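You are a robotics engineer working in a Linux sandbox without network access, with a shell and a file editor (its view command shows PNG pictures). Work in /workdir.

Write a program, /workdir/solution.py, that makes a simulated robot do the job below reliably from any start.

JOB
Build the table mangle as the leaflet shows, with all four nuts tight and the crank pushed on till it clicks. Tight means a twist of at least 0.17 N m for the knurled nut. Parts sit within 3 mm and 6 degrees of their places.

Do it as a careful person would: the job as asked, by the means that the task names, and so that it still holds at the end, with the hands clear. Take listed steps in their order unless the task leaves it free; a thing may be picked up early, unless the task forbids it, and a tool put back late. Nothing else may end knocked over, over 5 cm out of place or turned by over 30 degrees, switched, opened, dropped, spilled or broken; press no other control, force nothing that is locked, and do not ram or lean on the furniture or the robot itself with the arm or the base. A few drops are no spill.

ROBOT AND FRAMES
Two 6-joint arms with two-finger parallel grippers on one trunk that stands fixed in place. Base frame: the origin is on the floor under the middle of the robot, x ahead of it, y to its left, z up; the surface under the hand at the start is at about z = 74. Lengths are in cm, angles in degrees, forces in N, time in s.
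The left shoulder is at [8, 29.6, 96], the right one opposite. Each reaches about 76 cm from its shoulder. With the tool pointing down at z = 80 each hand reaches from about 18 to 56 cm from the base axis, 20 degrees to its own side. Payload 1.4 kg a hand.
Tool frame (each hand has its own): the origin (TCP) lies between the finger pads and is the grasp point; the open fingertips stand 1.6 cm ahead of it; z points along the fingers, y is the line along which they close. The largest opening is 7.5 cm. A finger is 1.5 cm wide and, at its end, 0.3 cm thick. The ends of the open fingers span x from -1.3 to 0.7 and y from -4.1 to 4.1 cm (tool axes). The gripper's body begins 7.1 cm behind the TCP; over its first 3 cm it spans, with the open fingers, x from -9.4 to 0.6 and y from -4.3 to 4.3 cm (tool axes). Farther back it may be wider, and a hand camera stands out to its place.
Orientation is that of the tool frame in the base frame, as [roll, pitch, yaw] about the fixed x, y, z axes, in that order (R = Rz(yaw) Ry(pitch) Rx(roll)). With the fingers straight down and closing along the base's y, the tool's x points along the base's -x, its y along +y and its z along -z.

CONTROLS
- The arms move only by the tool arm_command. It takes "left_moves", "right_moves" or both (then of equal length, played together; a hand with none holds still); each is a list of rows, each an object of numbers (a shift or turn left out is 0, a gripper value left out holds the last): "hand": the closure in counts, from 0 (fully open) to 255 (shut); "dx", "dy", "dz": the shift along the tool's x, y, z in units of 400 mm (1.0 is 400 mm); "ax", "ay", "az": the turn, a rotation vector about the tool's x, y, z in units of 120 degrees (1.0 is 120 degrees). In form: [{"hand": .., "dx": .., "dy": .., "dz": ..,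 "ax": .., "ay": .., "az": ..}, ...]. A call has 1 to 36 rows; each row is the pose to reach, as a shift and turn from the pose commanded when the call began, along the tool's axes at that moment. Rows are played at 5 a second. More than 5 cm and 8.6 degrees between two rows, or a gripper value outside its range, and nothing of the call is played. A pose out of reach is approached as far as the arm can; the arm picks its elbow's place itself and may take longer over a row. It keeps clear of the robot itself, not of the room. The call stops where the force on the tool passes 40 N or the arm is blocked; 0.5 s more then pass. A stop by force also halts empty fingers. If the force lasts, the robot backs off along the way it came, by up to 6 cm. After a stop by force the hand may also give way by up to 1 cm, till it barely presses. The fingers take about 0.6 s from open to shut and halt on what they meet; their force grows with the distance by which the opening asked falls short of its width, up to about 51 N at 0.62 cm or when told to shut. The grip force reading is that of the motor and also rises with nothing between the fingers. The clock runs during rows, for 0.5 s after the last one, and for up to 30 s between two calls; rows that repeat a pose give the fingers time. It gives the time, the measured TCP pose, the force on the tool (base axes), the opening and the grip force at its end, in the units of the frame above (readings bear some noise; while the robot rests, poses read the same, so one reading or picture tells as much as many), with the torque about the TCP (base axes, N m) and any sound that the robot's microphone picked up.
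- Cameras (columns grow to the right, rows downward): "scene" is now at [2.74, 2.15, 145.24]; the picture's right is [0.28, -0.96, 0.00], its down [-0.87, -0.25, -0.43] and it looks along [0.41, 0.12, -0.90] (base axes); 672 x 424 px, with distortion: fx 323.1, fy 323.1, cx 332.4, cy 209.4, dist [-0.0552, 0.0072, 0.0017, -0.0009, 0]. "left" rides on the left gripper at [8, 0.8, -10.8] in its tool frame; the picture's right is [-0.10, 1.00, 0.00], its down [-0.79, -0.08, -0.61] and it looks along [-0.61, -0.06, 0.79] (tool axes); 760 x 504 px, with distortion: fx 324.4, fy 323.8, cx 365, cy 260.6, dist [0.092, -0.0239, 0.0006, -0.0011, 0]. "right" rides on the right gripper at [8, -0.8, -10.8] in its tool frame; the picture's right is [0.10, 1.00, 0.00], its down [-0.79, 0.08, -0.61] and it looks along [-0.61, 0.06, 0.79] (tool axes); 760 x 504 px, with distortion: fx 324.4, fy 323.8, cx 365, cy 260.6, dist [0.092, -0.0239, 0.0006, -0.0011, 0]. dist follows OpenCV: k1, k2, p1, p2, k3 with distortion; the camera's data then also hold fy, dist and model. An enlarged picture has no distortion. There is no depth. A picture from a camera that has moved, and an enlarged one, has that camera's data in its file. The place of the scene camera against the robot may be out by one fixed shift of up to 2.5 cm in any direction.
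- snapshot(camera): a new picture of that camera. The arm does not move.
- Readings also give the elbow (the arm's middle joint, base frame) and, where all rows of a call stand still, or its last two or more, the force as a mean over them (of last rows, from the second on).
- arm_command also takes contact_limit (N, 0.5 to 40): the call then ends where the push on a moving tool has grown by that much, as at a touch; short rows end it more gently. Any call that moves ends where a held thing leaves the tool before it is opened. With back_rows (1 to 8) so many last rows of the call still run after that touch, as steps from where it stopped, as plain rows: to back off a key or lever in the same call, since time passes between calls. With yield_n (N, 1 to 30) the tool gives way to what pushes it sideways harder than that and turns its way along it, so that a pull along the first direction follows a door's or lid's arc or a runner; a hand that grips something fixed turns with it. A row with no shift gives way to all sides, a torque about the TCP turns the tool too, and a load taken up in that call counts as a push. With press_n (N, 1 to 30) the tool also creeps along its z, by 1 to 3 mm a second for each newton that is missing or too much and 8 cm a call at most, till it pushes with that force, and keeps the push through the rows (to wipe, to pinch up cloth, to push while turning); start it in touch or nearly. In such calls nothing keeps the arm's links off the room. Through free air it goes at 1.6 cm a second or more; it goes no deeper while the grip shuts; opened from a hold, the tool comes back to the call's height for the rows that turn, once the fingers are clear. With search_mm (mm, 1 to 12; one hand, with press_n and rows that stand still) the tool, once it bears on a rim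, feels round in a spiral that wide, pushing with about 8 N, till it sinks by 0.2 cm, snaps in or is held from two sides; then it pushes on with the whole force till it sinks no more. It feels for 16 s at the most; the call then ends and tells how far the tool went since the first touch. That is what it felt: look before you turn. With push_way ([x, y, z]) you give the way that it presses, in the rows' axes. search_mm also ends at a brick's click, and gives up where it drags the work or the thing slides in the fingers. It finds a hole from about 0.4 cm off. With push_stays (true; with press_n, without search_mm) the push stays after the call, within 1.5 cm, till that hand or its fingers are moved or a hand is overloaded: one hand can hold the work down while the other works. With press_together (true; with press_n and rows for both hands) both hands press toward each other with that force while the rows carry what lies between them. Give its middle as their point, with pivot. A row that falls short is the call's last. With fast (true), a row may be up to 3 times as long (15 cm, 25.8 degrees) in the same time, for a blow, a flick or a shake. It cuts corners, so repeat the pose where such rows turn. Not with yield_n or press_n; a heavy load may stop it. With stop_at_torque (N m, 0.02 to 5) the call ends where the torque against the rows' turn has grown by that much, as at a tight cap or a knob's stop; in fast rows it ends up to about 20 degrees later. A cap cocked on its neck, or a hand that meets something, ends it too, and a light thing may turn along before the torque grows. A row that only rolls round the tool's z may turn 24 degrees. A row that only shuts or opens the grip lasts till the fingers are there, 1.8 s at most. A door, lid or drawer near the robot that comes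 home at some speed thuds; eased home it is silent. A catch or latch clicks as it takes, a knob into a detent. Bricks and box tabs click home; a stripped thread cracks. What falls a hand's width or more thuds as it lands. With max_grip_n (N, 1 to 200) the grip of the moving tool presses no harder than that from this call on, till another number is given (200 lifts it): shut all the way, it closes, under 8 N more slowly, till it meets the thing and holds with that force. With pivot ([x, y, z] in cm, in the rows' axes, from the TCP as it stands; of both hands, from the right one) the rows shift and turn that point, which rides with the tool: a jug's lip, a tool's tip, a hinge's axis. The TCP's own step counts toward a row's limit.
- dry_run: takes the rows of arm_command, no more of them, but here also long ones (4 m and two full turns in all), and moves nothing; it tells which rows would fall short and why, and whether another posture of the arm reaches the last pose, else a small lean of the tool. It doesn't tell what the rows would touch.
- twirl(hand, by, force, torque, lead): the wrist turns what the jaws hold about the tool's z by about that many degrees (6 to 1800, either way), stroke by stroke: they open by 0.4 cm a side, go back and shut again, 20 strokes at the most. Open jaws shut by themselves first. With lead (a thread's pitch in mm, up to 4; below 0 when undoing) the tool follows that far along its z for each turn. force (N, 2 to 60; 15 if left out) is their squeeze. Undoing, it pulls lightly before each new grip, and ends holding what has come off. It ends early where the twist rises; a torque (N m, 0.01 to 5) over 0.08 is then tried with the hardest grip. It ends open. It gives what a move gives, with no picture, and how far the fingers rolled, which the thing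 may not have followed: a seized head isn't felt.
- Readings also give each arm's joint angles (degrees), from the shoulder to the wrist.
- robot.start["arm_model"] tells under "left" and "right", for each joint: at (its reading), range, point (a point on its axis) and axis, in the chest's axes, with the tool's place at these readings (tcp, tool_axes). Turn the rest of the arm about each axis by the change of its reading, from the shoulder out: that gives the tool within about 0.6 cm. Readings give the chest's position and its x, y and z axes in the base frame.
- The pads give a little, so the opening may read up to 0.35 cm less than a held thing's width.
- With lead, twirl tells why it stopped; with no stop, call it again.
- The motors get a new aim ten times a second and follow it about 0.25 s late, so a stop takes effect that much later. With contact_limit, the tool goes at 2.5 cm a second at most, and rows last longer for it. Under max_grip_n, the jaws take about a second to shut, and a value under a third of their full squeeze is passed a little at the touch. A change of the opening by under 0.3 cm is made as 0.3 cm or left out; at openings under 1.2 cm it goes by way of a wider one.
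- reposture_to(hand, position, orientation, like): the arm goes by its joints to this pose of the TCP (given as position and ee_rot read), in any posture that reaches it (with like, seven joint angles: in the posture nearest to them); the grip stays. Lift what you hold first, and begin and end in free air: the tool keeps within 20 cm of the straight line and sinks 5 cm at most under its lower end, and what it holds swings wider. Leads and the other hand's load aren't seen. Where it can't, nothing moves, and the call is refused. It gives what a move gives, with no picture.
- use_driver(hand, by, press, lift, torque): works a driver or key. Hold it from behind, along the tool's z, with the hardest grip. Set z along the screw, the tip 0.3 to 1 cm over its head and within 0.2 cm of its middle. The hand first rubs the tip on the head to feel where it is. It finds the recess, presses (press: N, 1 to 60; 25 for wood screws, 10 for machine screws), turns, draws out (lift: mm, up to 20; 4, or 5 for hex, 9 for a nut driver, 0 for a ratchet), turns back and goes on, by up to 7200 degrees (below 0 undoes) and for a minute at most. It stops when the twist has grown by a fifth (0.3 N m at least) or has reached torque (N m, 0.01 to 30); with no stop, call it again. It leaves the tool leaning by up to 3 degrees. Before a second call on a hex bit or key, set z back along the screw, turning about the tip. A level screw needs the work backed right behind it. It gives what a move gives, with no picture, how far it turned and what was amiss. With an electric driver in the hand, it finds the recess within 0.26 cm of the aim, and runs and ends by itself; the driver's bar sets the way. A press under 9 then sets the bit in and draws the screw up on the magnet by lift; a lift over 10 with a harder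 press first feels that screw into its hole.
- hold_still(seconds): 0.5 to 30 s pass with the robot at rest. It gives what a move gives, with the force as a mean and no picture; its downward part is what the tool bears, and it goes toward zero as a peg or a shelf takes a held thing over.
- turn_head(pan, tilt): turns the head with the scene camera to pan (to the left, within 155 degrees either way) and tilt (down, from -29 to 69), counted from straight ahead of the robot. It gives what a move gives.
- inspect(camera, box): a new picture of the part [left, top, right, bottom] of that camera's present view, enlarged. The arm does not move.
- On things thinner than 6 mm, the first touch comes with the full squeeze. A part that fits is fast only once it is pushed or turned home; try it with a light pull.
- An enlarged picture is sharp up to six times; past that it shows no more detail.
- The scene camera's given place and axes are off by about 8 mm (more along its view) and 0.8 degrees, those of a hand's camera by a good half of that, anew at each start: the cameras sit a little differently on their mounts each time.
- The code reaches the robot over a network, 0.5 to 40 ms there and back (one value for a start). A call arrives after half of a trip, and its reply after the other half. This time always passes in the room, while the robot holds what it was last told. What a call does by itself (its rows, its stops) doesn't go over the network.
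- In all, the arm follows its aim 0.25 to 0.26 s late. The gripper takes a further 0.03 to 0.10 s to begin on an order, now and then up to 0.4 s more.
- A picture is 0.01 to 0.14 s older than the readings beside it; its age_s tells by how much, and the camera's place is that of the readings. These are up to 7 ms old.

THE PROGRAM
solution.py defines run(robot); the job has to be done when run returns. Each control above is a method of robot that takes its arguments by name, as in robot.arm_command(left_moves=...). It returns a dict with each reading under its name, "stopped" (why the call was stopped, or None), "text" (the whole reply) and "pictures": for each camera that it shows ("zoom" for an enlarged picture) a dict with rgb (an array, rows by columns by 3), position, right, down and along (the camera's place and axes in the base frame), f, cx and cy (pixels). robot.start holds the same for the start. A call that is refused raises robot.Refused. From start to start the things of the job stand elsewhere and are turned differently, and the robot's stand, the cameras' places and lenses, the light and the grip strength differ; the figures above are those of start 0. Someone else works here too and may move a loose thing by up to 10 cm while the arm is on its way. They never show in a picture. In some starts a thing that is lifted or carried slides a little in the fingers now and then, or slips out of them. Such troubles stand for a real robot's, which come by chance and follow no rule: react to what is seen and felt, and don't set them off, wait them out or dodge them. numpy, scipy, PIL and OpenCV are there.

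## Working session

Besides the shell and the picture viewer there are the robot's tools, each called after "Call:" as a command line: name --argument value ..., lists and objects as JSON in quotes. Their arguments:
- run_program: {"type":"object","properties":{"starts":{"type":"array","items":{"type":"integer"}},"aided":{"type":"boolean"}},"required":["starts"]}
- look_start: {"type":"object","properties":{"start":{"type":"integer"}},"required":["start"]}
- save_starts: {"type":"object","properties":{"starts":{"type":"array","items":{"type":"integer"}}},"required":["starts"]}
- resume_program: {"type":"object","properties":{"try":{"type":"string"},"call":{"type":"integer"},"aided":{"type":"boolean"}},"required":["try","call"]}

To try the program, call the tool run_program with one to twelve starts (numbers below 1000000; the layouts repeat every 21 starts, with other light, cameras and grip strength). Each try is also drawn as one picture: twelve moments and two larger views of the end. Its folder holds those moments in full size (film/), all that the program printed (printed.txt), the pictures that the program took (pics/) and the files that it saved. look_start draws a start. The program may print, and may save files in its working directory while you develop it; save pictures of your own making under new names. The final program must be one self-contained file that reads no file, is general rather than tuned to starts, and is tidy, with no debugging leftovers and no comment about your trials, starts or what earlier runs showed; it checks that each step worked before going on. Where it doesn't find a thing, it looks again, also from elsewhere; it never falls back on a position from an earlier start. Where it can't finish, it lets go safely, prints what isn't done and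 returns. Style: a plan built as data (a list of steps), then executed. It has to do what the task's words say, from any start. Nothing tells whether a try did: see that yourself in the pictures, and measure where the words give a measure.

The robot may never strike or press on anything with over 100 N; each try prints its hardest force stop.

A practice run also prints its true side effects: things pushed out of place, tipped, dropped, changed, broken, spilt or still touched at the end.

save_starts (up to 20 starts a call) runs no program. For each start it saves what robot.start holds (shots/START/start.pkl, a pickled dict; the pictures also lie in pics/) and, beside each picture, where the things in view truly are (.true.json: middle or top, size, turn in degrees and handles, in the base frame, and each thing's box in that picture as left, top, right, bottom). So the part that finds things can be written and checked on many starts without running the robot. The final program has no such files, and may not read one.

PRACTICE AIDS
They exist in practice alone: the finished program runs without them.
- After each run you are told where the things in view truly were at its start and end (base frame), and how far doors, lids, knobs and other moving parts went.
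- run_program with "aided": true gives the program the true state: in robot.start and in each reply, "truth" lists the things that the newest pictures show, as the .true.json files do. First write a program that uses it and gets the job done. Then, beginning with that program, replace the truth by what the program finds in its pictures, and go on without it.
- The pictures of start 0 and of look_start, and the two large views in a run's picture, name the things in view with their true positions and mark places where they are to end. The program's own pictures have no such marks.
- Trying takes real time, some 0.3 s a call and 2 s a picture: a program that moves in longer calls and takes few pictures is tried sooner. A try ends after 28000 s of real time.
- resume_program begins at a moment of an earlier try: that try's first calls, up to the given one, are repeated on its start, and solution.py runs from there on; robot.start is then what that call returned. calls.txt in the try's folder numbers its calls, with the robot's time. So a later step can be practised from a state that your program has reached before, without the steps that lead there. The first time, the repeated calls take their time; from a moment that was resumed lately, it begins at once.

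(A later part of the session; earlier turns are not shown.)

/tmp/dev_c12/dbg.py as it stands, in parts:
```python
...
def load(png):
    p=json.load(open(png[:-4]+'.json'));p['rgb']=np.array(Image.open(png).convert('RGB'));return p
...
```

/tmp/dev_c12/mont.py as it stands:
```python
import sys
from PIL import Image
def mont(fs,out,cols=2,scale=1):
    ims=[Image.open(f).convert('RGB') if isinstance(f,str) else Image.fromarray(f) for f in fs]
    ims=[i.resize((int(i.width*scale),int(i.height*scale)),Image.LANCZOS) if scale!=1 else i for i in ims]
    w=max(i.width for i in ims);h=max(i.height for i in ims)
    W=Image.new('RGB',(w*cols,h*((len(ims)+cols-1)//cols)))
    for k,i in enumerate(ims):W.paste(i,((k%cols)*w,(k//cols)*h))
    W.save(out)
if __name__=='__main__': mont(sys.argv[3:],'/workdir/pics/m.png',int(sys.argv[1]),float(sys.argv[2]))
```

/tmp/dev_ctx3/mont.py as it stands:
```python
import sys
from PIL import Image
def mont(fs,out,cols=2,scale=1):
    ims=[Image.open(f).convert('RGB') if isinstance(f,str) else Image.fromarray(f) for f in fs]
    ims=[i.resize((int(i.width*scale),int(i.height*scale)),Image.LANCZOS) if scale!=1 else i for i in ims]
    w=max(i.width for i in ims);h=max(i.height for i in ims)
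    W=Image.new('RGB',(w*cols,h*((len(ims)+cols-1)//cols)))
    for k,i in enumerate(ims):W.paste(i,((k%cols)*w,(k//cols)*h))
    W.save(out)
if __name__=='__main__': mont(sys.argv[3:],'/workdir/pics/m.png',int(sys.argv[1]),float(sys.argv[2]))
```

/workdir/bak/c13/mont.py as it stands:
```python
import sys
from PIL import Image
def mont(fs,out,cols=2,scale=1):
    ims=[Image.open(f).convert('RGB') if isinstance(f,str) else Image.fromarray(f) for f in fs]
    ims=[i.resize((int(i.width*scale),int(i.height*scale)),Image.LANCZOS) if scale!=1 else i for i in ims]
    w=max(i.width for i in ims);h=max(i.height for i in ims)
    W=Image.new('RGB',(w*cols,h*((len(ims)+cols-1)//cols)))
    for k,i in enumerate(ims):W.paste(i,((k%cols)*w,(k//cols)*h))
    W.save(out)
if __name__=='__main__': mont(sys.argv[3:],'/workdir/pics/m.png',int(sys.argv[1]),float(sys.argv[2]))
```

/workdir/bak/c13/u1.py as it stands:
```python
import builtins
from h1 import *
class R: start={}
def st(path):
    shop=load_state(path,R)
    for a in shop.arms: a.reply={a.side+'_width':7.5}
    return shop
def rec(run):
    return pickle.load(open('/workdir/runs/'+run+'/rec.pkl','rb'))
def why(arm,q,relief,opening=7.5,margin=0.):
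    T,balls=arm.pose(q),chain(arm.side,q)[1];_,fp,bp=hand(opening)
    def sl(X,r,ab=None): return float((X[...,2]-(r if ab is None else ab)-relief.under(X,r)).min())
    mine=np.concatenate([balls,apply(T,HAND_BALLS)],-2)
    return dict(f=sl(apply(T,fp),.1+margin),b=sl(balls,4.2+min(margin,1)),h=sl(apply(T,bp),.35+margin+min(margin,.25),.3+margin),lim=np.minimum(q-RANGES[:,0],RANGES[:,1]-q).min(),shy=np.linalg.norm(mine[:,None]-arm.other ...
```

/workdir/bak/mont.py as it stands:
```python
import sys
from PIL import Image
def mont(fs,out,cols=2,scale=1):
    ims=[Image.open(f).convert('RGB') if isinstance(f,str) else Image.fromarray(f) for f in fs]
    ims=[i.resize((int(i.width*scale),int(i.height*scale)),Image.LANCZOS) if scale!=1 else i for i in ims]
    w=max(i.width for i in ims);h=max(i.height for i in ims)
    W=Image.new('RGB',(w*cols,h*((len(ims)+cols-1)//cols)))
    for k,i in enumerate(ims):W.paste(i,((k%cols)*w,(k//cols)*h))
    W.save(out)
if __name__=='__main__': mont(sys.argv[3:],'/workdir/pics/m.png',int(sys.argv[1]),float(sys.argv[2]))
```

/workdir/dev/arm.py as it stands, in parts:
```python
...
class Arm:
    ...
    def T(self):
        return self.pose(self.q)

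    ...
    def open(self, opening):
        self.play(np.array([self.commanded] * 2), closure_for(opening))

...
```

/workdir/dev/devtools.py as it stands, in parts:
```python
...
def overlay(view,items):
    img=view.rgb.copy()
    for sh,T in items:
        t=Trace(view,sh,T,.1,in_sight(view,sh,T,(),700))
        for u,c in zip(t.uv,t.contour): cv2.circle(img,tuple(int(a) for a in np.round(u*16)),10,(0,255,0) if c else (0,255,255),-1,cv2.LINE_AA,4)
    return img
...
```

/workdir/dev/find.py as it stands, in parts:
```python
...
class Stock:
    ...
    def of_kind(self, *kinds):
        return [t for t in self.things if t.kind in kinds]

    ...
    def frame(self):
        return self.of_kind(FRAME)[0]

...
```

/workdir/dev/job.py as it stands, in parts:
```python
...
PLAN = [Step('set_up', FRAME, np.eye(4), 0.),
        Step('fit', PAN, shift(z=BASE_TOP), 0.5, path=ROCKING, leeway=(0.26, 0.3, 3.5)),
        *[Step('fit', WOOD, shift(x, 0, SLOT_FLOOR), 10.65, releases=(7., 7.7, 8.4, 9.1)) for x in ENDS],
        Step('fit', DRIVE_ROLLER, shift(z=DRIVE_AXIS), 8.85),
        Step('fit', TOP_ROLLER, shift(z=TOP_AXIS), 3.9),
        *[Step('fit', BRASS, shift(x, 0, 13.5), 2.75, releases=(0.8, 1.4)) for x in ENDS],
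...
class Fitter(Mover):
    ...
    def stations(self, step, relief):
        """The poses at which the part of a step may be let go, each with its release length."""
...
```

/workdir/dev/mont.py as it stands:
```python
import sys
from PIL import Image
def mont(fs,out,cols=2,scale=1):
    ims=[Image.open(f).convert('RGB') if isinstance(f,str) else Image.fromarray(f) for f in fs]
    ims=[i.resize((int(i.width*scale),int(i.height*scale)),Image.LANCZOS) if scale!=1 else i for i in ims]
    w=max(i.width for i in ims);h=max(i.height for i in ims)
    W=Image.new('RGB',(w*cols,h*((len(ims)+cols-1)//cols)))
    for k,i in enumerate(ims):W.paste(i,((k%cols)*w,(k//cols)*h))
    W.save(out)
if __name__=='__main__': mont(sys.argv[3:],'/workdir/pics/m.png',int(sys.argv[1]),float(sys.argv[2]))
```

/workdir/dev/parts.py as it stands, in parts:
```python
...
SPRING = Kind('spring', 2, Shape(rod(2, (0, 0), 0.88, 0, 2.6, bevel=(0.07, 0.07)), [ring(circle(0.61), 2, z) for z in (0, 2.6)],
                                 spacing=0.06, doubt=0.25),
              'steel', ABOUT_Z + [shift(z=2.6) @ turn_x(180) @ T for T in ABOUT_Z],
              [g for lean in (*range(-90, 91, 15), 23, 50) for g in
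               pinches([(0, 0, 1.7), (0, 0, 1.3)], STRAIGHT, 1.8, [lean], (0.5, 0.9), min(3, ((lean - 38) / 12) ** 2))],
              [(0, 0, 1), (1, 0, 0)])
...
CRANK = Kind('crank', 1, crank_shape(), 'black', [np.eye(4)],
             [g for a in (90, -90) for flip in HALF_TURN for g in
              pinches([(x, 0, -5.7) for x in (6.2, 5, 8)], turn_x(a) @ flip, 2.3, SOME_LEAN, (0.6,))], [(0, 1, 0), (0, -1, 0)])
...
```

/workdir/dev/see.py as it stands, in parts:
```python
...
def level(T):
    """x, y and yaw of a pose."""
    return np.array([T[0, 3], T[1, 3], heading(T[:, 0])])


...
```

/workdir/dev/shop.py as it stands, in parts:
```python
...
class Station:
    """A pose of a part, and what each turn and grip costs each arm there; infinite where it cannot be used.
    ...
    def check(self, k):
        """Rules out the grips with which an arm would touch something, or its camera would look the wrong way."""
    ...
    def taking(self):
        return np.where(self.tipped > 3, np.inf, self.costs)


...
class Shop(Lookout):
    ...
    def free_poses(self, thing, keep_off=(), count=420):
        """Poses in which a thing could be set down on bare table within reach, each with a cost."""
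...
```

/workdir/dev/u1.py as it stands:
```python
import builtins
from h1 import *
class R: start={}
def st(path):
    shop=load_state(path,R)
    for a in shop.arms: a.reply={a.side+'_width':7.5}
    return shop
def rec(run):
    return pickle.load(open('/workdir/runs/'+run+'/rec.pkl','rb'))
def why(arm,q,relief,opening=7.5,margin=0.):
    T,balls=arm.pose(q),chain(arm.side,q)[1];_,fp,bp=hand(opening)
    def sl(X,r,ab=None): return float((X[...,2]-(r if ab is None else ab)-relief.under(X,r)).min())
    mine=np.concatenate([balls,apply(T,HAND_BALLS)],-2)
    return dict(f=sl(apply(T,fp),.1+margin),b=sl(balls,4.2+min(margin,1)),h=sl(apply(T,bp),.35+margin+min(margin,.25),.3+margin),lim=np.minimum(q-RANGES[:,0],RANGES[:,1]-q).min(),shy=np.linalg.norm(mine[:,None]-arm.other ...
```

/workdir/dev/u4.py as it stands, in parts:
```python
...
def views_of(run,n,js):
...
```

View /workdir/pics/m.png

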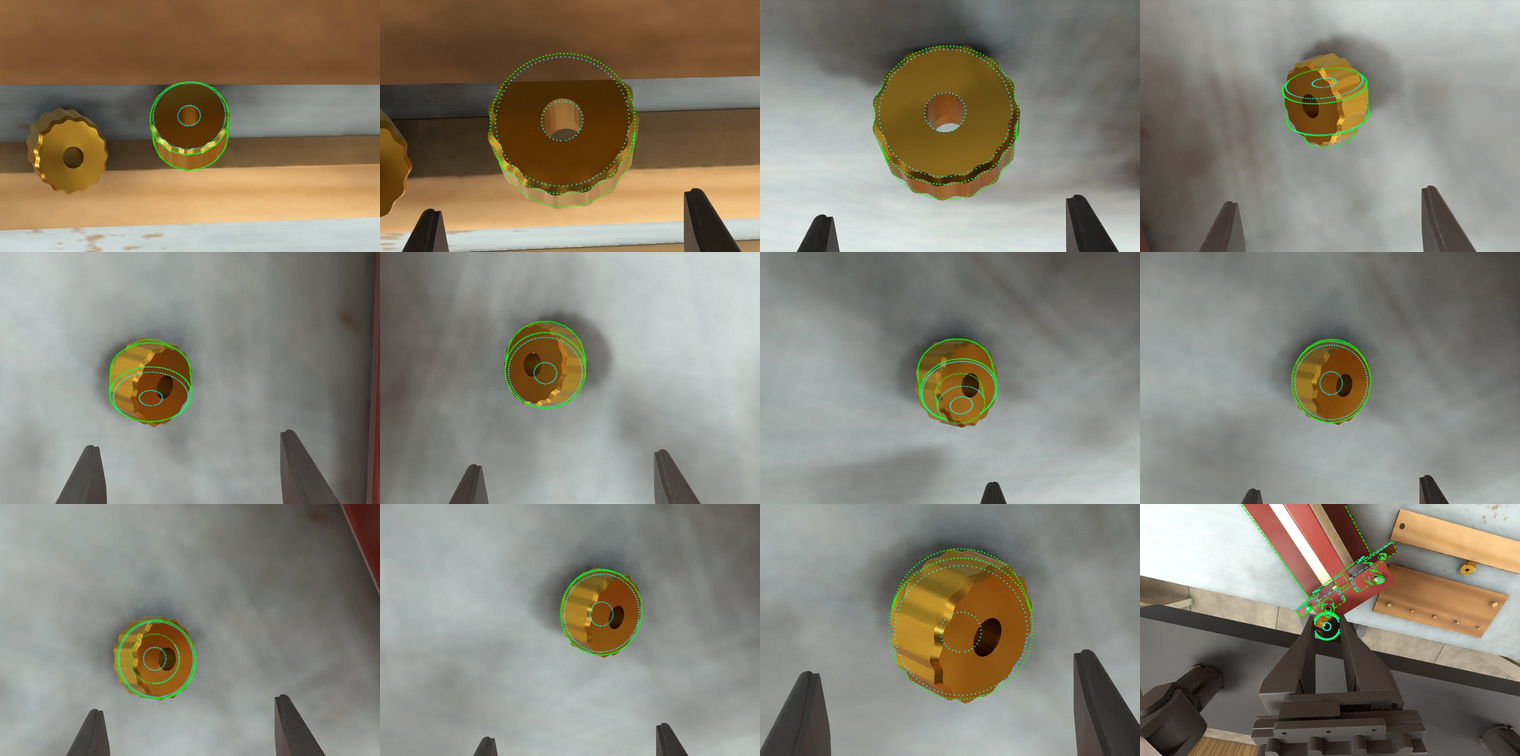

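```bash
cd /workdir; W=150 ./L 046_start25 880 945 ' (sided|room|rest|side|missing|small|frame) ' | grep -v -E 'twists|stroke' | head -50;  echo; W=150 ./L 046_start25 1085 1320 ' (sided|room|rest|side|missing|small|frame) ' | grep -v -E 'twists|stroke| nut [.0-9]+ [-.0-9]+ #' | head -70
```

```text
c882 refine nut .73 [.02 .01 .02] .05 #289
c884 gripped nut 2.20 57.80 [-.03 .08 .05 -.22 .46 -.34]
c890 held nut .63 [.02 -.01 -.03 .03 1.11 0] #290
c891   ERR nut [.44 -5.97 2.18] tilt .80 [0, 0, 46]
c891 align nut 1.90 .37 [.38 .06 1.56 .09 1.01 .32] 
c895 held nut .65 [.01 -.02 -.03 .03 1.42 .01] #293
c896   ERR nut [-.12 -5.79 1.83] tilt .73 [0, 0, 46]
c896 align nut 1.05 .05 [-.19 -.07 1.22 -.23 .93 .53] 
c897 lower .15 [-.12 -.05 .37 0 .39 .13] [.40 -.90 4.10]
c898 lower -.02 [-.13 -.06 .35 .20 .58 -.01] [-.90 -2.30 7.50]
c900 held nut .66 [.02 -.02 -.04 .05 1.73 .01] #296
c901   ERR nut [-.21 -5.75 1.09] tilt .50 [0, 0, 46]
c901 in? [-.29 -.07 .47 .40 .51 0]
c905 held nut .49 [-.08 -.02 .24 .06 -13.36 .01] #299
c906   ERR nut [.30 -5.87 2.01] tilt 16.57 [0, 0, 46]
c906 align nut 2.01 1.31 [.45 .08 1.42 .18 -16.13 -.12] 
c912 held nut .60 [-.18 -.05 .43 .10 -15.30 .03] #302
c913   ERR nut [.03 -5.76 1.65] tilt 2.05 [0, 0, 46]
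c913 align nut 1.05 .14 [-.05 .03 1.03 -.31 -1.45 .40] 
c914 lower .15 [-.01 -.04 .14 -.19 .01 -.07] [.40 .30 .30]
c915 lower -.02 [0 -.06 -.03 -.19 .01 -.07] [-.10 -.10 -.20]
c917 held nut .62 [-.23 -.04 .51 .04 -16.03 .02] #305
c918   ERR nut [-.08 -5.81 .55] tilt .68 [0, 0, 46]
c918 in? [-.14 -.06 -.07 -.08 .11 -.04]
c919 stud -.31 [0 -.30 1.90]
c921 REPLY arm_command {} t: 1630.4 | heard: thud, thud
c922 REPLY arm_command {} t: 1631.5 | heard: thud, thud
c925 fitted nut .20 [-.08 -.02 .60 -.02 -.11 0] #310
c925 verify .20 (0.60 .09 .11)
c930 fitted nut .14 [-.21 0 .86 .27 -.52 0] #313
c930 verify .14 (0.87 .22 .58)
c935 fitted nut .11 [-.20 -.12 -.68 .17 -.31 0] #316
c935 verify .11 (-.67 .24 .36)
c937 small
c937 TROUBLE the nut does not sit in its place

c1088   TRUE nut [12.52 2.97 20.90] 103.00 tilt 0 [20.10 21.70]
c1088   TRUE nut [12.58 -2.85 20.90] 152.00 tilt 0 [20.10 21.70]
c1089 STATE 14 t=1952 real=3160
c1089 STEP 15 fit nut
c1089 legs nut 2 9.99 right leans .01 0 [37.87 -31.15 74.80] [23.00 7.00 74.00]
c1093 refine nut .05 [-1.29 -.25 -.02] .21 #355
c1093 confirm nut 0 .36
c1095 small
c1095 TROUBLE the nut is no longer where it was
c1111 small
c1114 small
c1117 small
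c1120 small
c1123 small
c1126 small
c1129 small
c1133 small
c1137 small
c1144 small
c1148 small
c1148 legs nut 1 7.54 left leans 50.11 21.38 [36.14 -32.35 75.04] [50.50 31.30 94.61]
c1154 refine nut .30 [.04 -.14 -.01] .32 #368
c1154 confirm nut 0 0
c1157 refine nut .41 [-.06 -.04 .03] .14 #369
c1159 gripped nut 2.32 57.90 [-.11 -.04 .01 .08 -.12 -.28]
c1165 held nut .42 [.03 -.03 .05 .02 -.75 .02] #370
c1166   ERR nut [-.01 .40 -.19] tilt 3.50 [0, 0, 59]
c1166 align nut 1.90 .54 [.31 .01 1.69 -.25 -3.79 .17] 
c1170 held nut .51 [-.01 -.12 .12 .25 -4.55 -.08] #373
c1171   ERR nut [0 .36 -.09] tilt .36 [0, 0, 61]
c1171 align nut 1.05 .13 [-.07 .05 1.09 .04 -.77 .14] 
c1172 lower .15 [-.11 .11 .76 .03 -.41 .15] [-.10 .20 11.30]
c1176 held nut .40 [0 -.04 .05 .09 -.20 .02] #376
c1177   ERR nut [.09 .33 -.15] tilt 2.55 [0, 0, 61]
c1177 align nut 1.90 .14 [-.07 .09 1.83 .12 2.26 .22] 
c1181 held nut .50 [0 -.11 .06 .20 -3.06 -.07] #379
c1182   ERR nut [-.06 .40 -.21] tilt .33 [0, 0, 60]
c1182 align nut 1.05 .20 [.09 .08 .87 -.09 -.54 .19] 
c1186 held nut .51 [.01 -.11 .05 .20 -3.06 -.06] #382
c1187   ERR nut [-.05 .41 -.17] tilt .48 [0, 0, 60]
c1187 align nut 1.05 .06 [0 .07 1.01 -.10 -.71 .22] 
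c1188 lower .15 [-.12 .04 .65 -.11 -.39 .14] [.50 1.10 10.50]
c1193 lower .15 [-.08 .05 .61 0 -.20 .17] [-.20 .50 8.00]
c1198 lower .15 [-.17 .04 .66 .09 -.20 .20] [0 .40 10.80]
c1203 lower .15 [-.07 .07 .57 .20 -.11 -.07] [.20 .90 6.50]
c1208 lower .15 [-.01 .01 .77 .08 -.59 -.20] [1.00 .30 12.00]
c1212 held nut .38 [-.01 -.04 .08 .11 -1.01 .02] #385
c1212 held nut .40 [-2.02 .03 2.84 -.15 6.86 -.01] #386
c1213   ERR nut [-1.32 2.31 -2.05] tilt 13.35 [0, 0, 60]
c1213 align nut 1.92 3.08 [2.40 .31 .05 1.04 13.10 .59] 
c1219 held nut .39 [-1.93 .10 2.59 -.70 8.85 -.34] #389
c1219 held nut .38 [-2.13 .03 2.88 -.24 9.41 -.10] #390
c1220   ERR nut [-1.53 3.01 -1.38] tilt .83 [0, 0, 53]
c1220 align nut 1.05 .38 [.27 -.02 1.00 -.49 -.41 -.31] 
c1224 held nut .39 [-1.90 .12 2.62 -.80 9.25 -.46] #393
c1224 held nut .38 [-2.08 .05 2.96 -.30 6.73 -.25] #394
c1224 held nut .39 [-2.01 .01 3.07 -.08 -1.65 -.14] #395
c1225   ERR nut [-1.74 3.22 -1.67] tilt 10.60 [0, 0, 54]
c1225 align nut 1.05 .76 [.49 -.12 .72 .16 -10.90 -.28] 
c1231 held nut .40 [-1.90 .11 2.61 -.75 9.09 -.43] #398
c1231 held nut .41 [-2.08 .03 2.93 -.29 9.61 -.10] #399
c1232   ERR nut [-1.53 2.93 -2.31] tilt 11.42 [0, 0, 59]
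c1232 align nut 1.05 .53 [-.18 -.16 1.08 -.10 11.14 -.35] 
c1236 held nut .38 [-1.91 .11 2.60 -.74 9.04 -.41] #402
c1236 held nut .36 [-2.09 .03 2.89 -.23 7.68 -.15] #403
c1236 held nut .41 [-2.24 .01 3.38 -.07 -3.33 -.19] #404
c1237   ERR nut [-1.84 3.52 -1.74] tilt 11.96 [0, 0, 53]
c1237 align nut 1.05 .83 [.33 .06 .76 -.41 -12.18 -.02] 
c1243 held nut .41 [-1.90 .12 2.61 -.78 9.08 -.45] #407
c1243 held nut .40 [-2.13 .03 2.96 -.26 9.70 -.09] #408
```

```bash
cd /workdir/dev; rm -f ../pics/m.png; python3 mont.py 4 0.5 ../runs/046_start25/dbg/{289,290,296,299,302,305,355,368,369,370,386,390}.jpg; cd ..; W=150 ./L 046_start25 1243 1275 ' (sided|room|rest|side|missing|small|frame) ' | tail -14;  W=150 ./L 046_start25 872 883 ' (sided|room|rest|side|missing|small|frame) '
```

```text
c1250 lower -.02 [-.14 .03 -.04 -.02 .21 -.12] [.90 .10 .20]
c1252 held nut .41 [-2.36 -.01 3.28 -.05 8.63 .11] #411
c1252 held nut .41 [-2.39 0 3.33 -.02 9.62 .06] #412
c1253   ERR nut [-1.55 2.84 -1.52] tilt 2.92 [0, 0, 54]
c1253 in? [-.72 -.04 .16 .58 2.45 .66]
c1254 stud -.40 [.50 -.50 .40]
c1260 fitted nut .13 [.07 .20 .05 .26 .07 0] #417
c1260 verify .13 (0.06 .21 .27)
c1265 fitted nut .22 [-.19 .20 -.31 -.17 -.19 0] #420
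c1265 verify .22 (-.30 .28 .26)
c1270 fitted nut .20 [.01 .26 -.43 -.76 .57 0] #423
c1270 verify .20 (-.41 .27 .94)
c1272 small
c1272 TROUBLE the nut does not sit in its place
c875   TRUE nut [12.43 2.93 20.90] 103.00 tilt 0 [20.10 21.70]
c876 STATE 12 t=1577 real=2525
c876 STEP 13 fit nut
c876 legs nut 1 1.42 left leans -15.00 -14.52 [20.81 -20.68 74.80] [34.62 10.98 94.72]
c879 refine nut .71 [-.08 .07 0] .16 #288
c879 collar True .03
c879 confirm nut .75 1.00 knurled nut .75 .10
c879 collar True .03
c882 refine nut .73 [.02 .01 .02] .05 #289
```

View /workdir/pics/m.png

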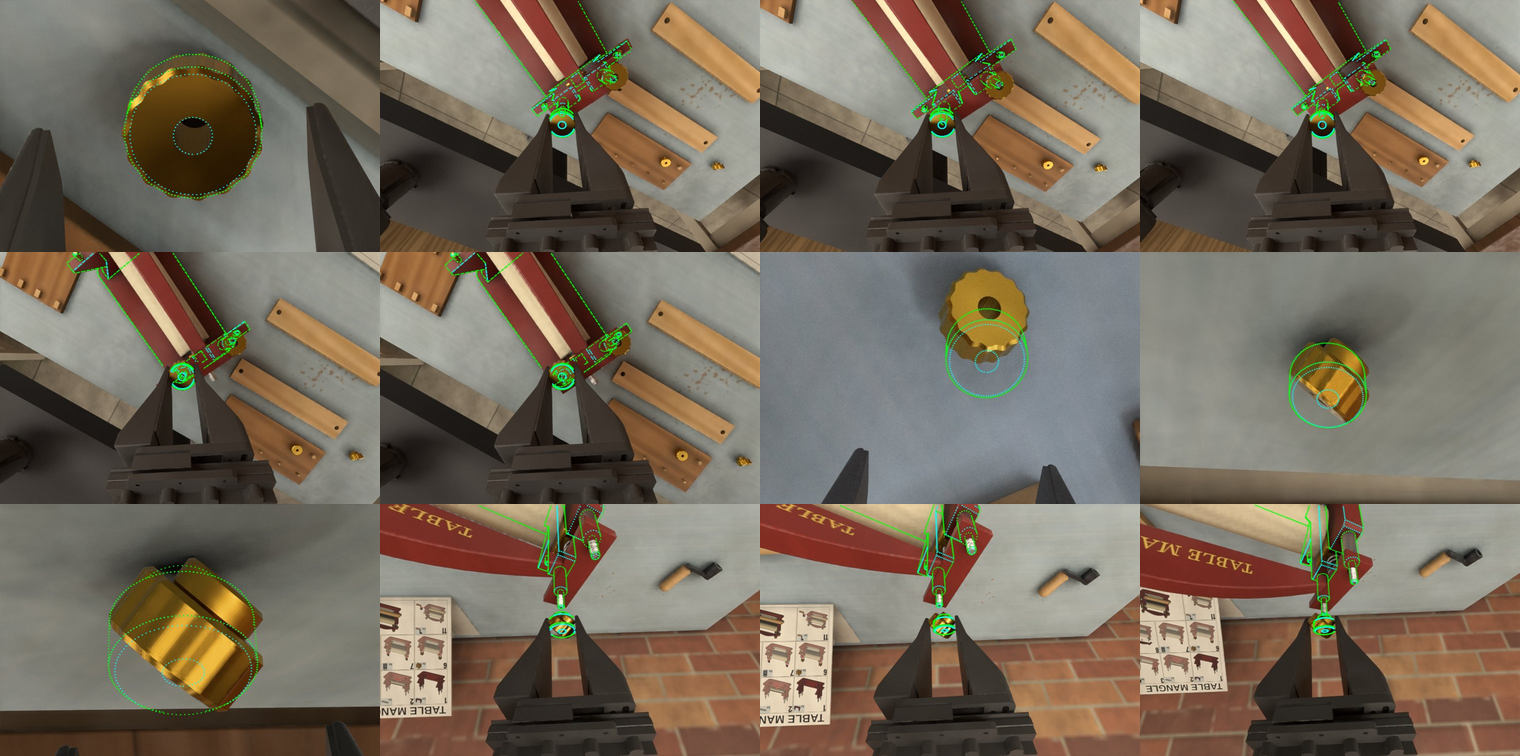

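```bash
cd /workdir; W=170 ./L 046_start35 1570 1716 ' (sided|room|rest|side|missing|small|frame) ' | uniq | head -40; echo; W=170 ./L 046_start21 2420 2432 ' (sided|room|rest|side|missing|small|frame) ' | uniq | tail -12; echo; W=150 ./L 046_start39 610 730 ' (sided|room|rest|side|missing|frame) ' | head -60
```

```text
c1574 twists [.02 .01 .02 .03]
c1575 stroke -.13 [.02 -.14 -.02 .35 .06 -1.24] [.70 -3.30 2.80] .17 2.27
c1577 nut .68 -.11 #542
c1578 REPLY arm_command {'max_grip_n': 25.0, 'stop_at_torque': .18} t: 2801.9 | stops so far: 2 | stopped in row 5 (left hand): the torque grew by the amount asked; the c
c1578 stroke -.11 [0 .04 -.02 -.37 .25 -104.38] [.90 -.60 .40] -.11 2.20
c1580 nut .70 -.13 #544
c1588 twists [.06 .04 .11 .19 .18 .28 .40]
c1592   TRUE nut [-12.50 2.81 20.90] -30 tilt 0 [20.10 21.70]
c1592   TRUE nut [12.49 2.87 20.90] -123.00 tilt 0 [20.10 21.70]
c1592   TRUE nut [-12.51 -2.97 20.90] 108.00 tilt 0 [20.10 21.70]
c1593 STATE 18 t=2816 real=4639
c1593 STEP 19 fit feed board
c1593 legs feed board 1 4.06 left leans 19.96 19.54 [39.41 -11.93 74.58] [37.69 22.86 82.97]
c1597 refine feed board .81 [-.17 -.01 0] .16 #545
c1597 confirm feed board .84 .72
c1600 refine feed board .76 [-.08 -.01 -.05] .14 #546
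c1602 gripped feed board 4.72 58.90 [.03 .06 -.03 .02 .01 -.12]
c1603 REPLY arm_command {} t: 2831.1 | stops so far: 2 | stopped in row 5 (left hand): the held thing left the tool; the commanded pose is now the measured one
c1603 TROUBLE the left arm was stopped: stopped in row 5 (left hand): the held thing left the tool; the commanded pose is now the measured one
c1619 small
c1619 legs feed board 1 3.96 left leans 5.00 4.54 [39.32 -11.78 74.49] [37.68 22.86 82.27]
c1625 refine feed board .79 [-.05 .02 .07] .08 #548
c1625 confirm feed board .79 .83
c1628 refine feed board .84 [-.09 -.04 .01] .17 #549
c1630 gripped feed board 4.72 58.80 [.02 .02 .01 -.10 .28 .22]
c1634 held feed board .82 [.61 -.02 -.11 .09 .06 -.22] #550
c1635 held feed board .74 [-.25 -.01 -.09 -.01 -.28 -.29] #553
c1635   ERR feed board [-.12 .07 .15] tilt .67 [1, 0]
c1635 align feed board 8.67 .49 [.12 .24 8.76 .39 .26 1.26] 
c1638 held feed board .83 [-.23 -.02 .01 .06 .06 -.19] #556
c1639 held feed board .77 [-.11 -.01 -.04 -.03 -.24 -.31] #559
c1639   ERR feed board [-.06 .01 -.04] tilt .60 [1, 0]
c1639 align feed board 2.70 .26 [-.14 .03 2.47 .02 .47 .32] 
c1642 held feed board .82 [-.14 -.02 -.01 -.12 .02 -.19] #562
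c1643   ERR feed board [.03 .02 -.09] tilt .32 [0, 0]
c1643 align feed board 1.85 .05 [-.07 -.05 1.92 -.07 .20 -.01] 
c1644 lower .95 [.02 -.05 .98 -.02 .15 0] [0 .40 -.10]
c1645 lower .05 [.02 -.03 .05 -.03 .04 -.10] [.40 .50 -.50]
c1646 lower -.12 [.05 .03 -.05 -.03 -.05 -.01] [-1.30 .80 2.10]
c1647 held feed board .83 [-.11 -.02 -.01 -.06 -.05 -.17] #565

c2429   TRUE feed board [-.11 7.01 9.00] 0 tilt 0 [8.40 9.60]
c2429   TRUE feed board [-.03 -7.00 9.00] -180 tilt 0 [8.40 9.60]
c2430 STATE 20 t=4336 real=6843
c2430 STEP 21 fit crank
c2430 TROUBLE no grip is to be had on the crank
c2430 FAILED 21 no grip is to be had on the crank
c2431   TRUE drive roller [1.56 .09 8.20] 90 tilt 90 [5.30 11.00]
c2431   TRUE top roller [0 0 13.10] 90 tilt 90 [10.20 16.00]
c2432 STATE 21 t=4352 real=6875
c2432 STEP 22 click crank
c2432 TROUBLE no grip is to be had on the crank
c2432 FAILED 22 no grip is to be had on the crank

c613 held spring .41 [.33 -.01 .06 0 -.18 0] #204
c613 held spring .46 [.53 0 .14 .01 -.19 -.01] #205
c614   ERR spring [.22 -.74 -.22] tilt .29 [2, 0]
c614 align spring 1.55 .10 [-.05 .10 1.48 -.08 .13 .04] 
c615 lower .65 [.28 -.02 .96 .01 -.77 -.17] [.10 .90 3.80]
c619 held spring .40 [.45 0 -.11 0 -.22 0] #208
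c620   ERR spring [.24 -.84 .02] tilt .28 [2, 0]
c620 align spring 2.40 .25 [.16 .04 2.62 .08 -.29 0] 
c624 held spring .42 [.33 0 .03 -.01 -.19 0] #211
c624 held spring .44 [.48 0 .17 -.01 -.20 .01] #212
c625   ERR spring [.27 -.88 -.23] tilt .21 [2, 0]
c625 align spring 1.55 .20 [-.18 0 1.47 .03 -.18 -.13] 
c629 held spring .41 [.33 0 .03 -.01 -.19 .01] #215
c629 held spring .42 [.50 0 .15 0 -.20 0] #216
c630   ERR spring [.28 -.87 -.18] tilt .27 [2, 0]
c630 align spring 1.55 .07 [-.07 -.01 1.52 .11 -.29 -.12] 
c631 lower .65 [.30 0 .93 .10 -.80 -.11] [-.50 .50 2.70]
c636 lower .65 [.29 .02 .96 -.16 -.70 .28] [-.80 -.60 3.60]
c641 lower .65 [.15 .01 .73 -.16 -.19 .21] [-.20 -.30 .50]
c642 lower -.12 [.13 .01 .02 -.07 -.20 .08] [.70 .20 .40]
c644 held spring .42 [.61 0 .02 0 -.29 0] #219
c644 held spring .45 [.43 0 -.08 0 -.28 0] #220
c645   ERR spring [.23 -.76 -.07] tilt .40 [2, 0]
c645 in? [.44 .04 .23 -.15 -.16 .24]
c650 fitted spring .38 [.01 .11 1.49 -.13 -.18 0] #225
c650 verify .38 (1.49 .11 .22)
c655 fitted spring .30 [.04 -.05 1.52 .05 .21 0] #228
c655 verify .30 (1.53 .07 .21)
c660 fitted spring .23 [.13 -.01 1.29 .10 .22 0] #231
c660 verify .23 (1.29 .14 .24)
c663 small spr .12
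c663 TROUBLE the spring does not sit in its place
c678 small spr .15 spr .13 spr .09 spr .07 spr 0
c682 small
c685 small
c689 small spr .16
c692 small
c695 small spr .13 spr .13 spr .01
c699 small
c703 small spr .14 spr .13 spr .10 spr .05 spr .02 spr .02 spr .01
c707 small spr .18 spr 0
c710 small
c716 small spr .22 spr .21 spr .13 spr .07
c716 TROUBLE no spring is to be seen
c730 small spr .16 spr .11 spr .10 spr .07 spr .06 spr 0
```

```bash
cd /workdir/runs; echo stud; grep -h ' stud ' 046_*/log.txt | grep -v TROUBLE | cut -d' ' -f3- | sort -n | tr '\n' ';'; echo; for k in 'knurled nut' 'wooden bearing' 'brass bearing' spring; do echo $k; grep -h "gripped $k" 04[346]_*/log.txt | sed "s/.*gripped $k //" | cut -d' ' -f1 | sort -n | uniq -c | awk '{printf "%s:%s ",$2,$1}'; echo; done; python3 - <<'E'
import glob,json,collections
c=collections.defaultdict(collections.Counter)
for f in glob.glob('/workdir/shots/*/pics/*scene*.true.json'):
    d=json.load(open(f)); d=d if isinstance(d,list) else d.get('things',d)
    for t in d:
        if t['name'] in('knurled nut','coil spring','wooden bearing','brass bearing'): c[t['name']][(t.get('tilt'),round(t['centre'][2],1))]+=1
for k,v in c.items(): print(k,sorted(v.items(),key=lambda x:(x[0][0] or 0,x[0][1])))
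E
```

```text
stud
-0.40 [0.50 -0.50 0.40];-0.35 [-0.40 -1.70 10.30];-0.34 [-0.90 -1.90 6.50];-0.32 [1.60 -1.20 8.20];-0.31 [0.00 -0.30 1.90];-0.27 [0.50 -1.50 7.50];-0.26 [0.30 0.20 8.70];-0.24 [0.10 -1.10 11.90];-0.24 [0.10 1.80 8.40];-0.23 [1.00 -0.50 9.40];-0.22 [-1.40 2.10 12.10];-0.20 [1.20 -0.60 9.40];-0.19 [1.80 1.00 10.30];-0.17 [-0.20 1.90 11.50];-0.17 [0.80 -1.10 10.30];-0.16 [3.00 -0.80 7.90];-0.15 [-1.30 -1.10 14.00];-0.15 [-2.00 -1.70 6.70];-0.13 [-3.10 4.40 13.10];-0.12 [1.10 2.60 9.80];-0.12 [2.20 -0.90 8.30];-0.07 [-2.60 -0.30 6.20];-0.07 [0.50 0.10 9.60];-0.06 [-3.50 -0.60 9.30];-0.05 [-2.90 1.90 6.80];-0.02 [0.60 -0.50 16.40];0.10 [-2.90 1.90 3.50];
knurled nut
2.17:4 2.18:16 2.19:4 2.20:12 2.21:8 2.22:13 2.23:6 2.24:10 2.32:1 2.33:1 
wooden bearing
2.70:1 2.83:1 2.86:11 2.87:7 2.88:15 2.89:11 2.90:2 2.91:1 
brass bearing
2.73:1 2.74:2 2.75:5 2.76:1 2.90:1 2.91:1 2.92:21 2.93:12 2.94:4 
spring
1.54:4 1.55:5 1.56:5 1.59:1 1.60:3 1.61:1 1.62:5 1.63:10 1.64:4 1.65:1 1.66:4 
wooden bearing [((0, 75.1), 33), ((0, 76.0), 2), ((18, 75.7), 1), ((20, 75.5), 1), ((21, 75.5), 1), ((25, 75.8), 1), ((33, 75.7), 1)]
brass bearing [((0, 76.1), 32), ((0, 77.0), 4), ((20, 76.5), 2), ((90, 75.5), 2)]
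coil spring [((0, 75.3), 34), ((0, 76.2), 6)]
knurled nut [((0, 74.8), 45), ((0, 75.7), 14), ((28, 75.0), 2), ((90, 75.1), 3)]
```

```bash
cd /workdir; W=150 ./L 046_start39 590 613 ' (sided|room|rest|side|missing|frame) ' | head -20; cd dev; cat > /tmp/o3.py <<'E'
from u4 import *
run='046_start39';js=[(p,json.load(open(p))) for p in sorted(glob.glob('/workdir/runs/'+run+'/pics/*_zoom.json'),key=lambda p:int(p.split('/')[-1].split('_')[0]))]
out=[]
for n in (201,205,220):
    vs,M=views_of(run,n,js);out.append(overlay(vs[0],[(SPRING.shape,M['items'][0])])[...,::-1])
for n in (199,200,225,228,231): out.append(cv2.imread('/workdir/runs/%s/dbg/%03d.jpg'%(run,n)))
out=[cv2.resize(o,(456,302)) for o in out]
cv2.imwrite('../pics/m.png',np.vstack([np.hstack(out[:4]),np.hstack(out[4:])]))
E
rm -f ../pics/m.png; PYTHONPATH=.:$PYTHONPATH python3 /tmp/o3.py
```

```text
c592 refine spring .43 [.23 .13 0] .03 #195
c592 confirm spring 0 0
c595 refine spring .26 [0 0 -.03] .01 #196
c597 gripped spring 1.63 55.40 [-.07 .05 -.05 -.03 .19 .09]
c603 held spring .53 [.22 0 .18 0 -.19 0] #197
c604   ERR spring [.21 -.53 .01] tilt .27 [2, 0]
c604 align spring 3.85 .39 [-.34 .02 3.81 -.06 0 -.04] 
c608 held spring .42 [.33 -.01 .06 0 -.19 0] #200
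c608 held spring .45 [.44 0 .24 0 -.19 0] #201
c609   ERR spring [.16 -.66 -.26] tilt .29 [2, 0]
c609 align spring 1.55 .25 [-.26 .13 1.44 -.07 .15 .03] 
c613 held spring .41 [.33 -.01 .06 0 -.18 0] #204
c613 held spring .46 [.53 0 .14 .01 -.19 -.01] #205
```

View /workdir/pics/m.png

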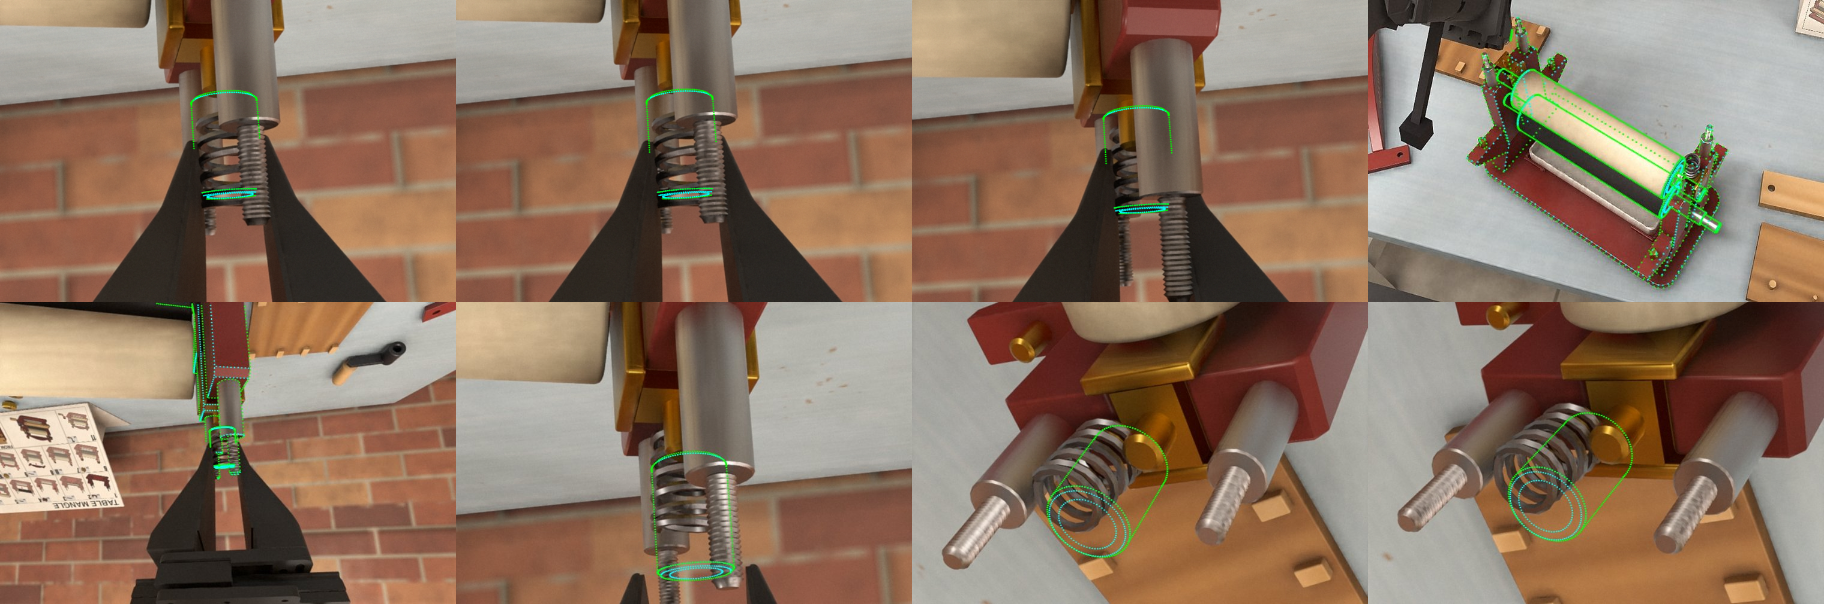

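```bash
cd /workdir/dev; grep -n "def mask" -A22 geo.py; grep -n "ROBOT_BODY" *.py | grep -v '^[a-z][0-9]' | head; cat space.py | sed -n 1,109p; cat > /tmp/o4.py <<'E'
from u1 import *
for path in ('046_start35/state_20.pkl','046_start21/state_20.pkl'):
    shop=st(path);step=PLAN[21];c=shop.of_kind(CRANK)[0]
    print(path,'frame',level(shop.frame.T),'crank',c.centre,level(c.T),c.T[2,:3])
    relief=shop.relief(c);goals=list(shop.stations(step,relief))
    for g in goals:
        for k in (0,1): g.check(k)
    print('goal',np.array([g.costs.min((1,2)) for g in goals]).min(0), 'grips',[np.nonzero(np.isfinite(np.array([g.costs[k].min(0) for g in goals]).min(0)))[0] for k in (0,1)])
    s=Station(CRANK,c.T,shop.arms,relief)
    for k in (0,1): s.check(k)
    print('take',s.taking().min((1,2)),[np.nonzero(np.isfinite(s.taking()[k].min(0)))[0] for k in (0,1)])
    fp=shop.free_poses(c);print(len(fp),np.array([T[:2,3] for _,T in fp]).round()[::20].tolist())
    print(len(CRANK.grips))
E
PYTHONPATH=.:$PYTHONPATH python3 /tmp/o4.py
```

```text
324:    def mask(self, shape, T):
325-        """Silhouette of a shape at the pose T."""
326-        out = np.zeros(self.rgb.shape[:2], np.uint8)
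327-        M = inv(self.T) @ T
328-        for solid in shape.solids:
329-            Y = apply(M, solid.corners)
330-            if Y[:, 2].max() > 0.5:
331-                cv2.fillConvexPoly(out, cv2.convexHull(np.round(self.pixels(Y) * 8).astype(np.int32)), 1, shift=3)
332-        return out
333-
334-
335-def sample(image, uv):
336-    uv = uv.astype(np.float32)
337-    return cv2.remap(image, uv[..., 0], uv[..., 1], cv2.INTER_LINEAR, borderMode=cv2.BORDER_REPLICATE)
338-
339-
340-def in_sight(view, shape, T, cover=(), most=500):
341-    """The edge samples of a shape that show in a view, and which of them lie on a silhouette."""
342-    M = inv(view.T) @ T
343-    index, contour = shape.outline(inv(M)[:3, 3])
344-    Y = apply(M, shape.points[index])
345-    uv = view.pixels(Y)
346-    step = view.pixels(Y + 0.05 * shape.tangents[index] @ M[:3, :3].T) - uv
arm.py:297:        view.T, view.cover = view.tool @ self.mount, [(hand(self.opening)[0], view.tool, 0.12), (ROBOT_BODY, np.eye(4), 0.2)]
look.py:56:        view.T, view.cover = self.scene_fix @ view.T, [(ROBOT_BODY, np.eye(4), 0.5)] + self.left.bulk(shade) + self.right.bulk(shade)
look.py:156:        for shape, U in [(ROBOT_BODY, np.eye(4))] + [(t.shape, t.T) for t in self.things if not t.kind.small]:
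maps.py:15:    for so in ROBOT_BODY.solids: cv2.fillConvexPoly(img,cv2.convexHull(P(so.corners)),(150,150,150))
shop.py:73:        costs += BLIND_COST * ROBOT_BODY.blocks(apply(self.T, self.kind.shape.centre) + 0 * eyes, eyes, 0.5)
space.py:6:ROBOT_BODY = Shape([box(-4, 16, -42, 42, 79, 85)] + [cone(2, foot(side)[:2], 4.5, 4.5, 85, 99) for side in SIDES])
space.py:42:        for shape, T in items + [(ROBOT_BODY, np.eye(4)), (ROBOT_NECK, np.eye(4))]:
from parts import *

# ---------------------------------------------------------------- free space

CELL, CORNER, CELLS = 0.2, np.array([-40., -90.]), (720, 1040)
ROBOT_BODY = Shape([box(-4, 16, -42, 42, 79, 85)] + [cone(2, foot(side)[:2], 4.5, 4.5, 85, 99) for side in SIDES])
ROBOT_NECK = Shape([cone(2, (0, 0), 5, 5, 85, 152)])


def cell_of(X):
    ij = np.round((X[..., :2] - CORNER) / CELL).astype(int)
    return np.clip(ij[..., 0], 0, CELLS[0] - 1), np.clip(ij[..., 1], 0, CELLS[1] - 1)


def stamp(heights, shape, T):
    """Raises a height map to the top of a shape."""
    for solid in shape.solids:
        corners = apply(T, solid.corners)
        (i0, i1), (j0, j1) = cell_of(np.array([corners.min(0) - CELL, corners.max(0) + CELL]))
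        x, y = np.ogrid[i0:i1 + 1, j0:j1 + 1]
        top, bottom = np.inf, -np.inf
        for a, b, c, d in solid.planes @ inv(T):
            z = (CELL / 2 * math.hypot(a, b) - d - a * (x * CELL + CORNER[0]) - b * (y * CELL + CORNER[1]))
            if c >= 0:
                top = np.minimum(top, z / max(c, 1e-6))
            else:
                bottom = np.maximum(bottom, z / min(c, -1e-6))
        top = np.where(top >= bottom, np.minimum(top, corners[:, 2].max()), 0)
        heights[i0:i1 + 1, j0:j1 + 1] = np.maximum(heights[i0:i1 + 1, j0:j1 + 1], top)


def disc(radius):
    n = int(radius + 0.5)
    return (np.hypot(*np.ogrid[-n:n + 1, -n:n + 1]) <= radius + 0.3).astype(np.uint8)


class Relief:
    """Height map of the table, the robot's trunk and some shapes."""

    def __init__(self, items):
        self.heights = np.full(CELLS, TABLE, np.float32)
        for shape, T in items + [(ROBOT_BODY, np.eye(4)), (ROBOT_NECK, np.eye(4))]:
            stamp(self.heights, shape, T)
        self._swollen = {}

    def under(self, X, radius):
        """The greatest height within a radius of each point."""
        pool = 1 if radius < 1.5 else 4
        if radius not in self._swollen:
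            heights = self.heights.reshape(CELLS[0] // pool, pool, -1, pool).max((1, 3))
            self._swollen[radius] = cv2.dilate(heights, disc(radius / CELL / pool))
        i, j = cell_of(X)
        return self._swollen[radius][i // pool, j // pool]

    def clear(self, X, radius, above=None):
        """Whether balls about the points (last but one axis) all stay above the relief."""
        return (X[..., 2] - (radius if above is None else above) > self.under(X, radius)).all(-1)


def line_of(a, b, pace):
    """Steps from a to b, both included, none longer than pace in any coordinate."""
    return np.linspace(a, b, max(1, math.ceil(np.max(np.abs(b - a) / pace))) + 1)


def find_route(a, b, free, pace, spread, rng, tries=500):
    """Corners of a short route from a to b along which free holds, or None."""
    def open_between(p, q):
        steps = line_of(p, q, pace)[1:-1]
        return not len(steps) or (free(steps[::3]).all() and free(steps).all())

    def length(route):
        return np.linalg.norm(np.diff(route, axis=0) / pace, axis=1).sum()

    if open_between(a, b):
        return [a, b]
    trees = [([a], [0]), ([b], [0])]
    for n in range(tries):
        centres = a + rng.uniform(-0.1, 1.1, (24, 1)) * (b - a)
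        samples = centres + rng.normal(size=centres.shape) * spread * (0.3 + min(1.5, n / 60))
        samples = samples[free(samples)]
        if not len(samples):
            continue
        joined = []
        for nodes, parents in trees:
            nearest = np.argsort(np.linalg.norm((np.array(nodes) - samples[0]) / pace, axis=1))[:2]
            parent = next((k for k in nearest if open_between(nodes[k], samples[0])), None)
            if parent is not None:
                nodes.append(samples[0])
                parents.append(parent)
                branch, k = [samples[0]], parent
                while k:
                    branch, k = branch + [nodes[k]], parents[k]
                joined.append(branch + [nodes[0]])
        if len(joined) == 2:
            route = joined[0][::-1] + joined[1][1:]
            break
    else:
        return None
    for _ in range(40):
        if len(route) == 2:
            break
        k = rng.integers(1, len(route) - 1)
        middle = route[k] + rng.uniform(0.1, 0.6) * (route[k - 1] + rng.uniform() * (route[k + 1] - route[k - 1]) - route[k])
        for shorter in (route[:k] + route[k + 1:], route[:k] + [middle] + route[k + 1:]):
            changed = shorter[k - 1:k + 1 + len(shorter) - len(route) + 1]
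            if length(shorter) < length(route) and all(map(open_between, changed, changed[1:])):
                route = shorter
                break
    return route
046_start35/state_20.pkl frame [38.65 15.87 10.27] crank [60.71 57.57 75.28] [55.19 57.49 31.86] [ 0. -1. -0.]
goal [inf inf] grips [array([], dtype=int64), array([], dtype=int64)]
take [3.23  inf] [array([13, 14, 15, 28, 29, 30, 31, 46, 47]), array([], dtype=int64)]
408 [[29.0, 62.0], [43.0, 58.0], [31.0, 49.0], [29.0, 70.0], [38.0, 64.0], [34.0, 73.0], [57.0, -12.0], [42.0, -7.0], [44.0, -26.0], [26.0, 58.0], [27.0, 67.0], [44.0, -30.0], [40.0, -32.0], [43.0, -40.0], [47.0, -37.0], [35.0, 42.0], [55.0, 60.0], [37.0, 34.0], [47.0, 4.0], [41.0, 3.0], [35.0, 58.0]]
180
046_start21/state_20.pkl frame [37.01 17.88 46.69] crank [65.58 54.32 75.28] [60.16 55.36 20.25] [ 0. -1. -0.]
goal [inf inf] grips [array([], dtype=int64), array([], dtype=int64)]
take [3.83  inf] [array([14, 15, 29, 30, 31, 47]), array([], dtype=int64)]
408 [[26.0, 66.0], [47.0, -6.0], [28.0, 35.0], [44.0, -34.0], [53.0, -24.0], [58.0, -21.0], [44.0, 2.0], [48.0, -19.0], [53.0, -6.0], [38.0, -28.0], [26.0, -37.0], [23.0, 66.0], [38.0, -8.0], [37.0, -12.0], [46.0, -5.0], [28.0, 56.0], [49.0, -12.0], [41.0, -36.0], [34.0, 78.0], [35.0, 77.0], [46.0, -24.0]]
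180
```

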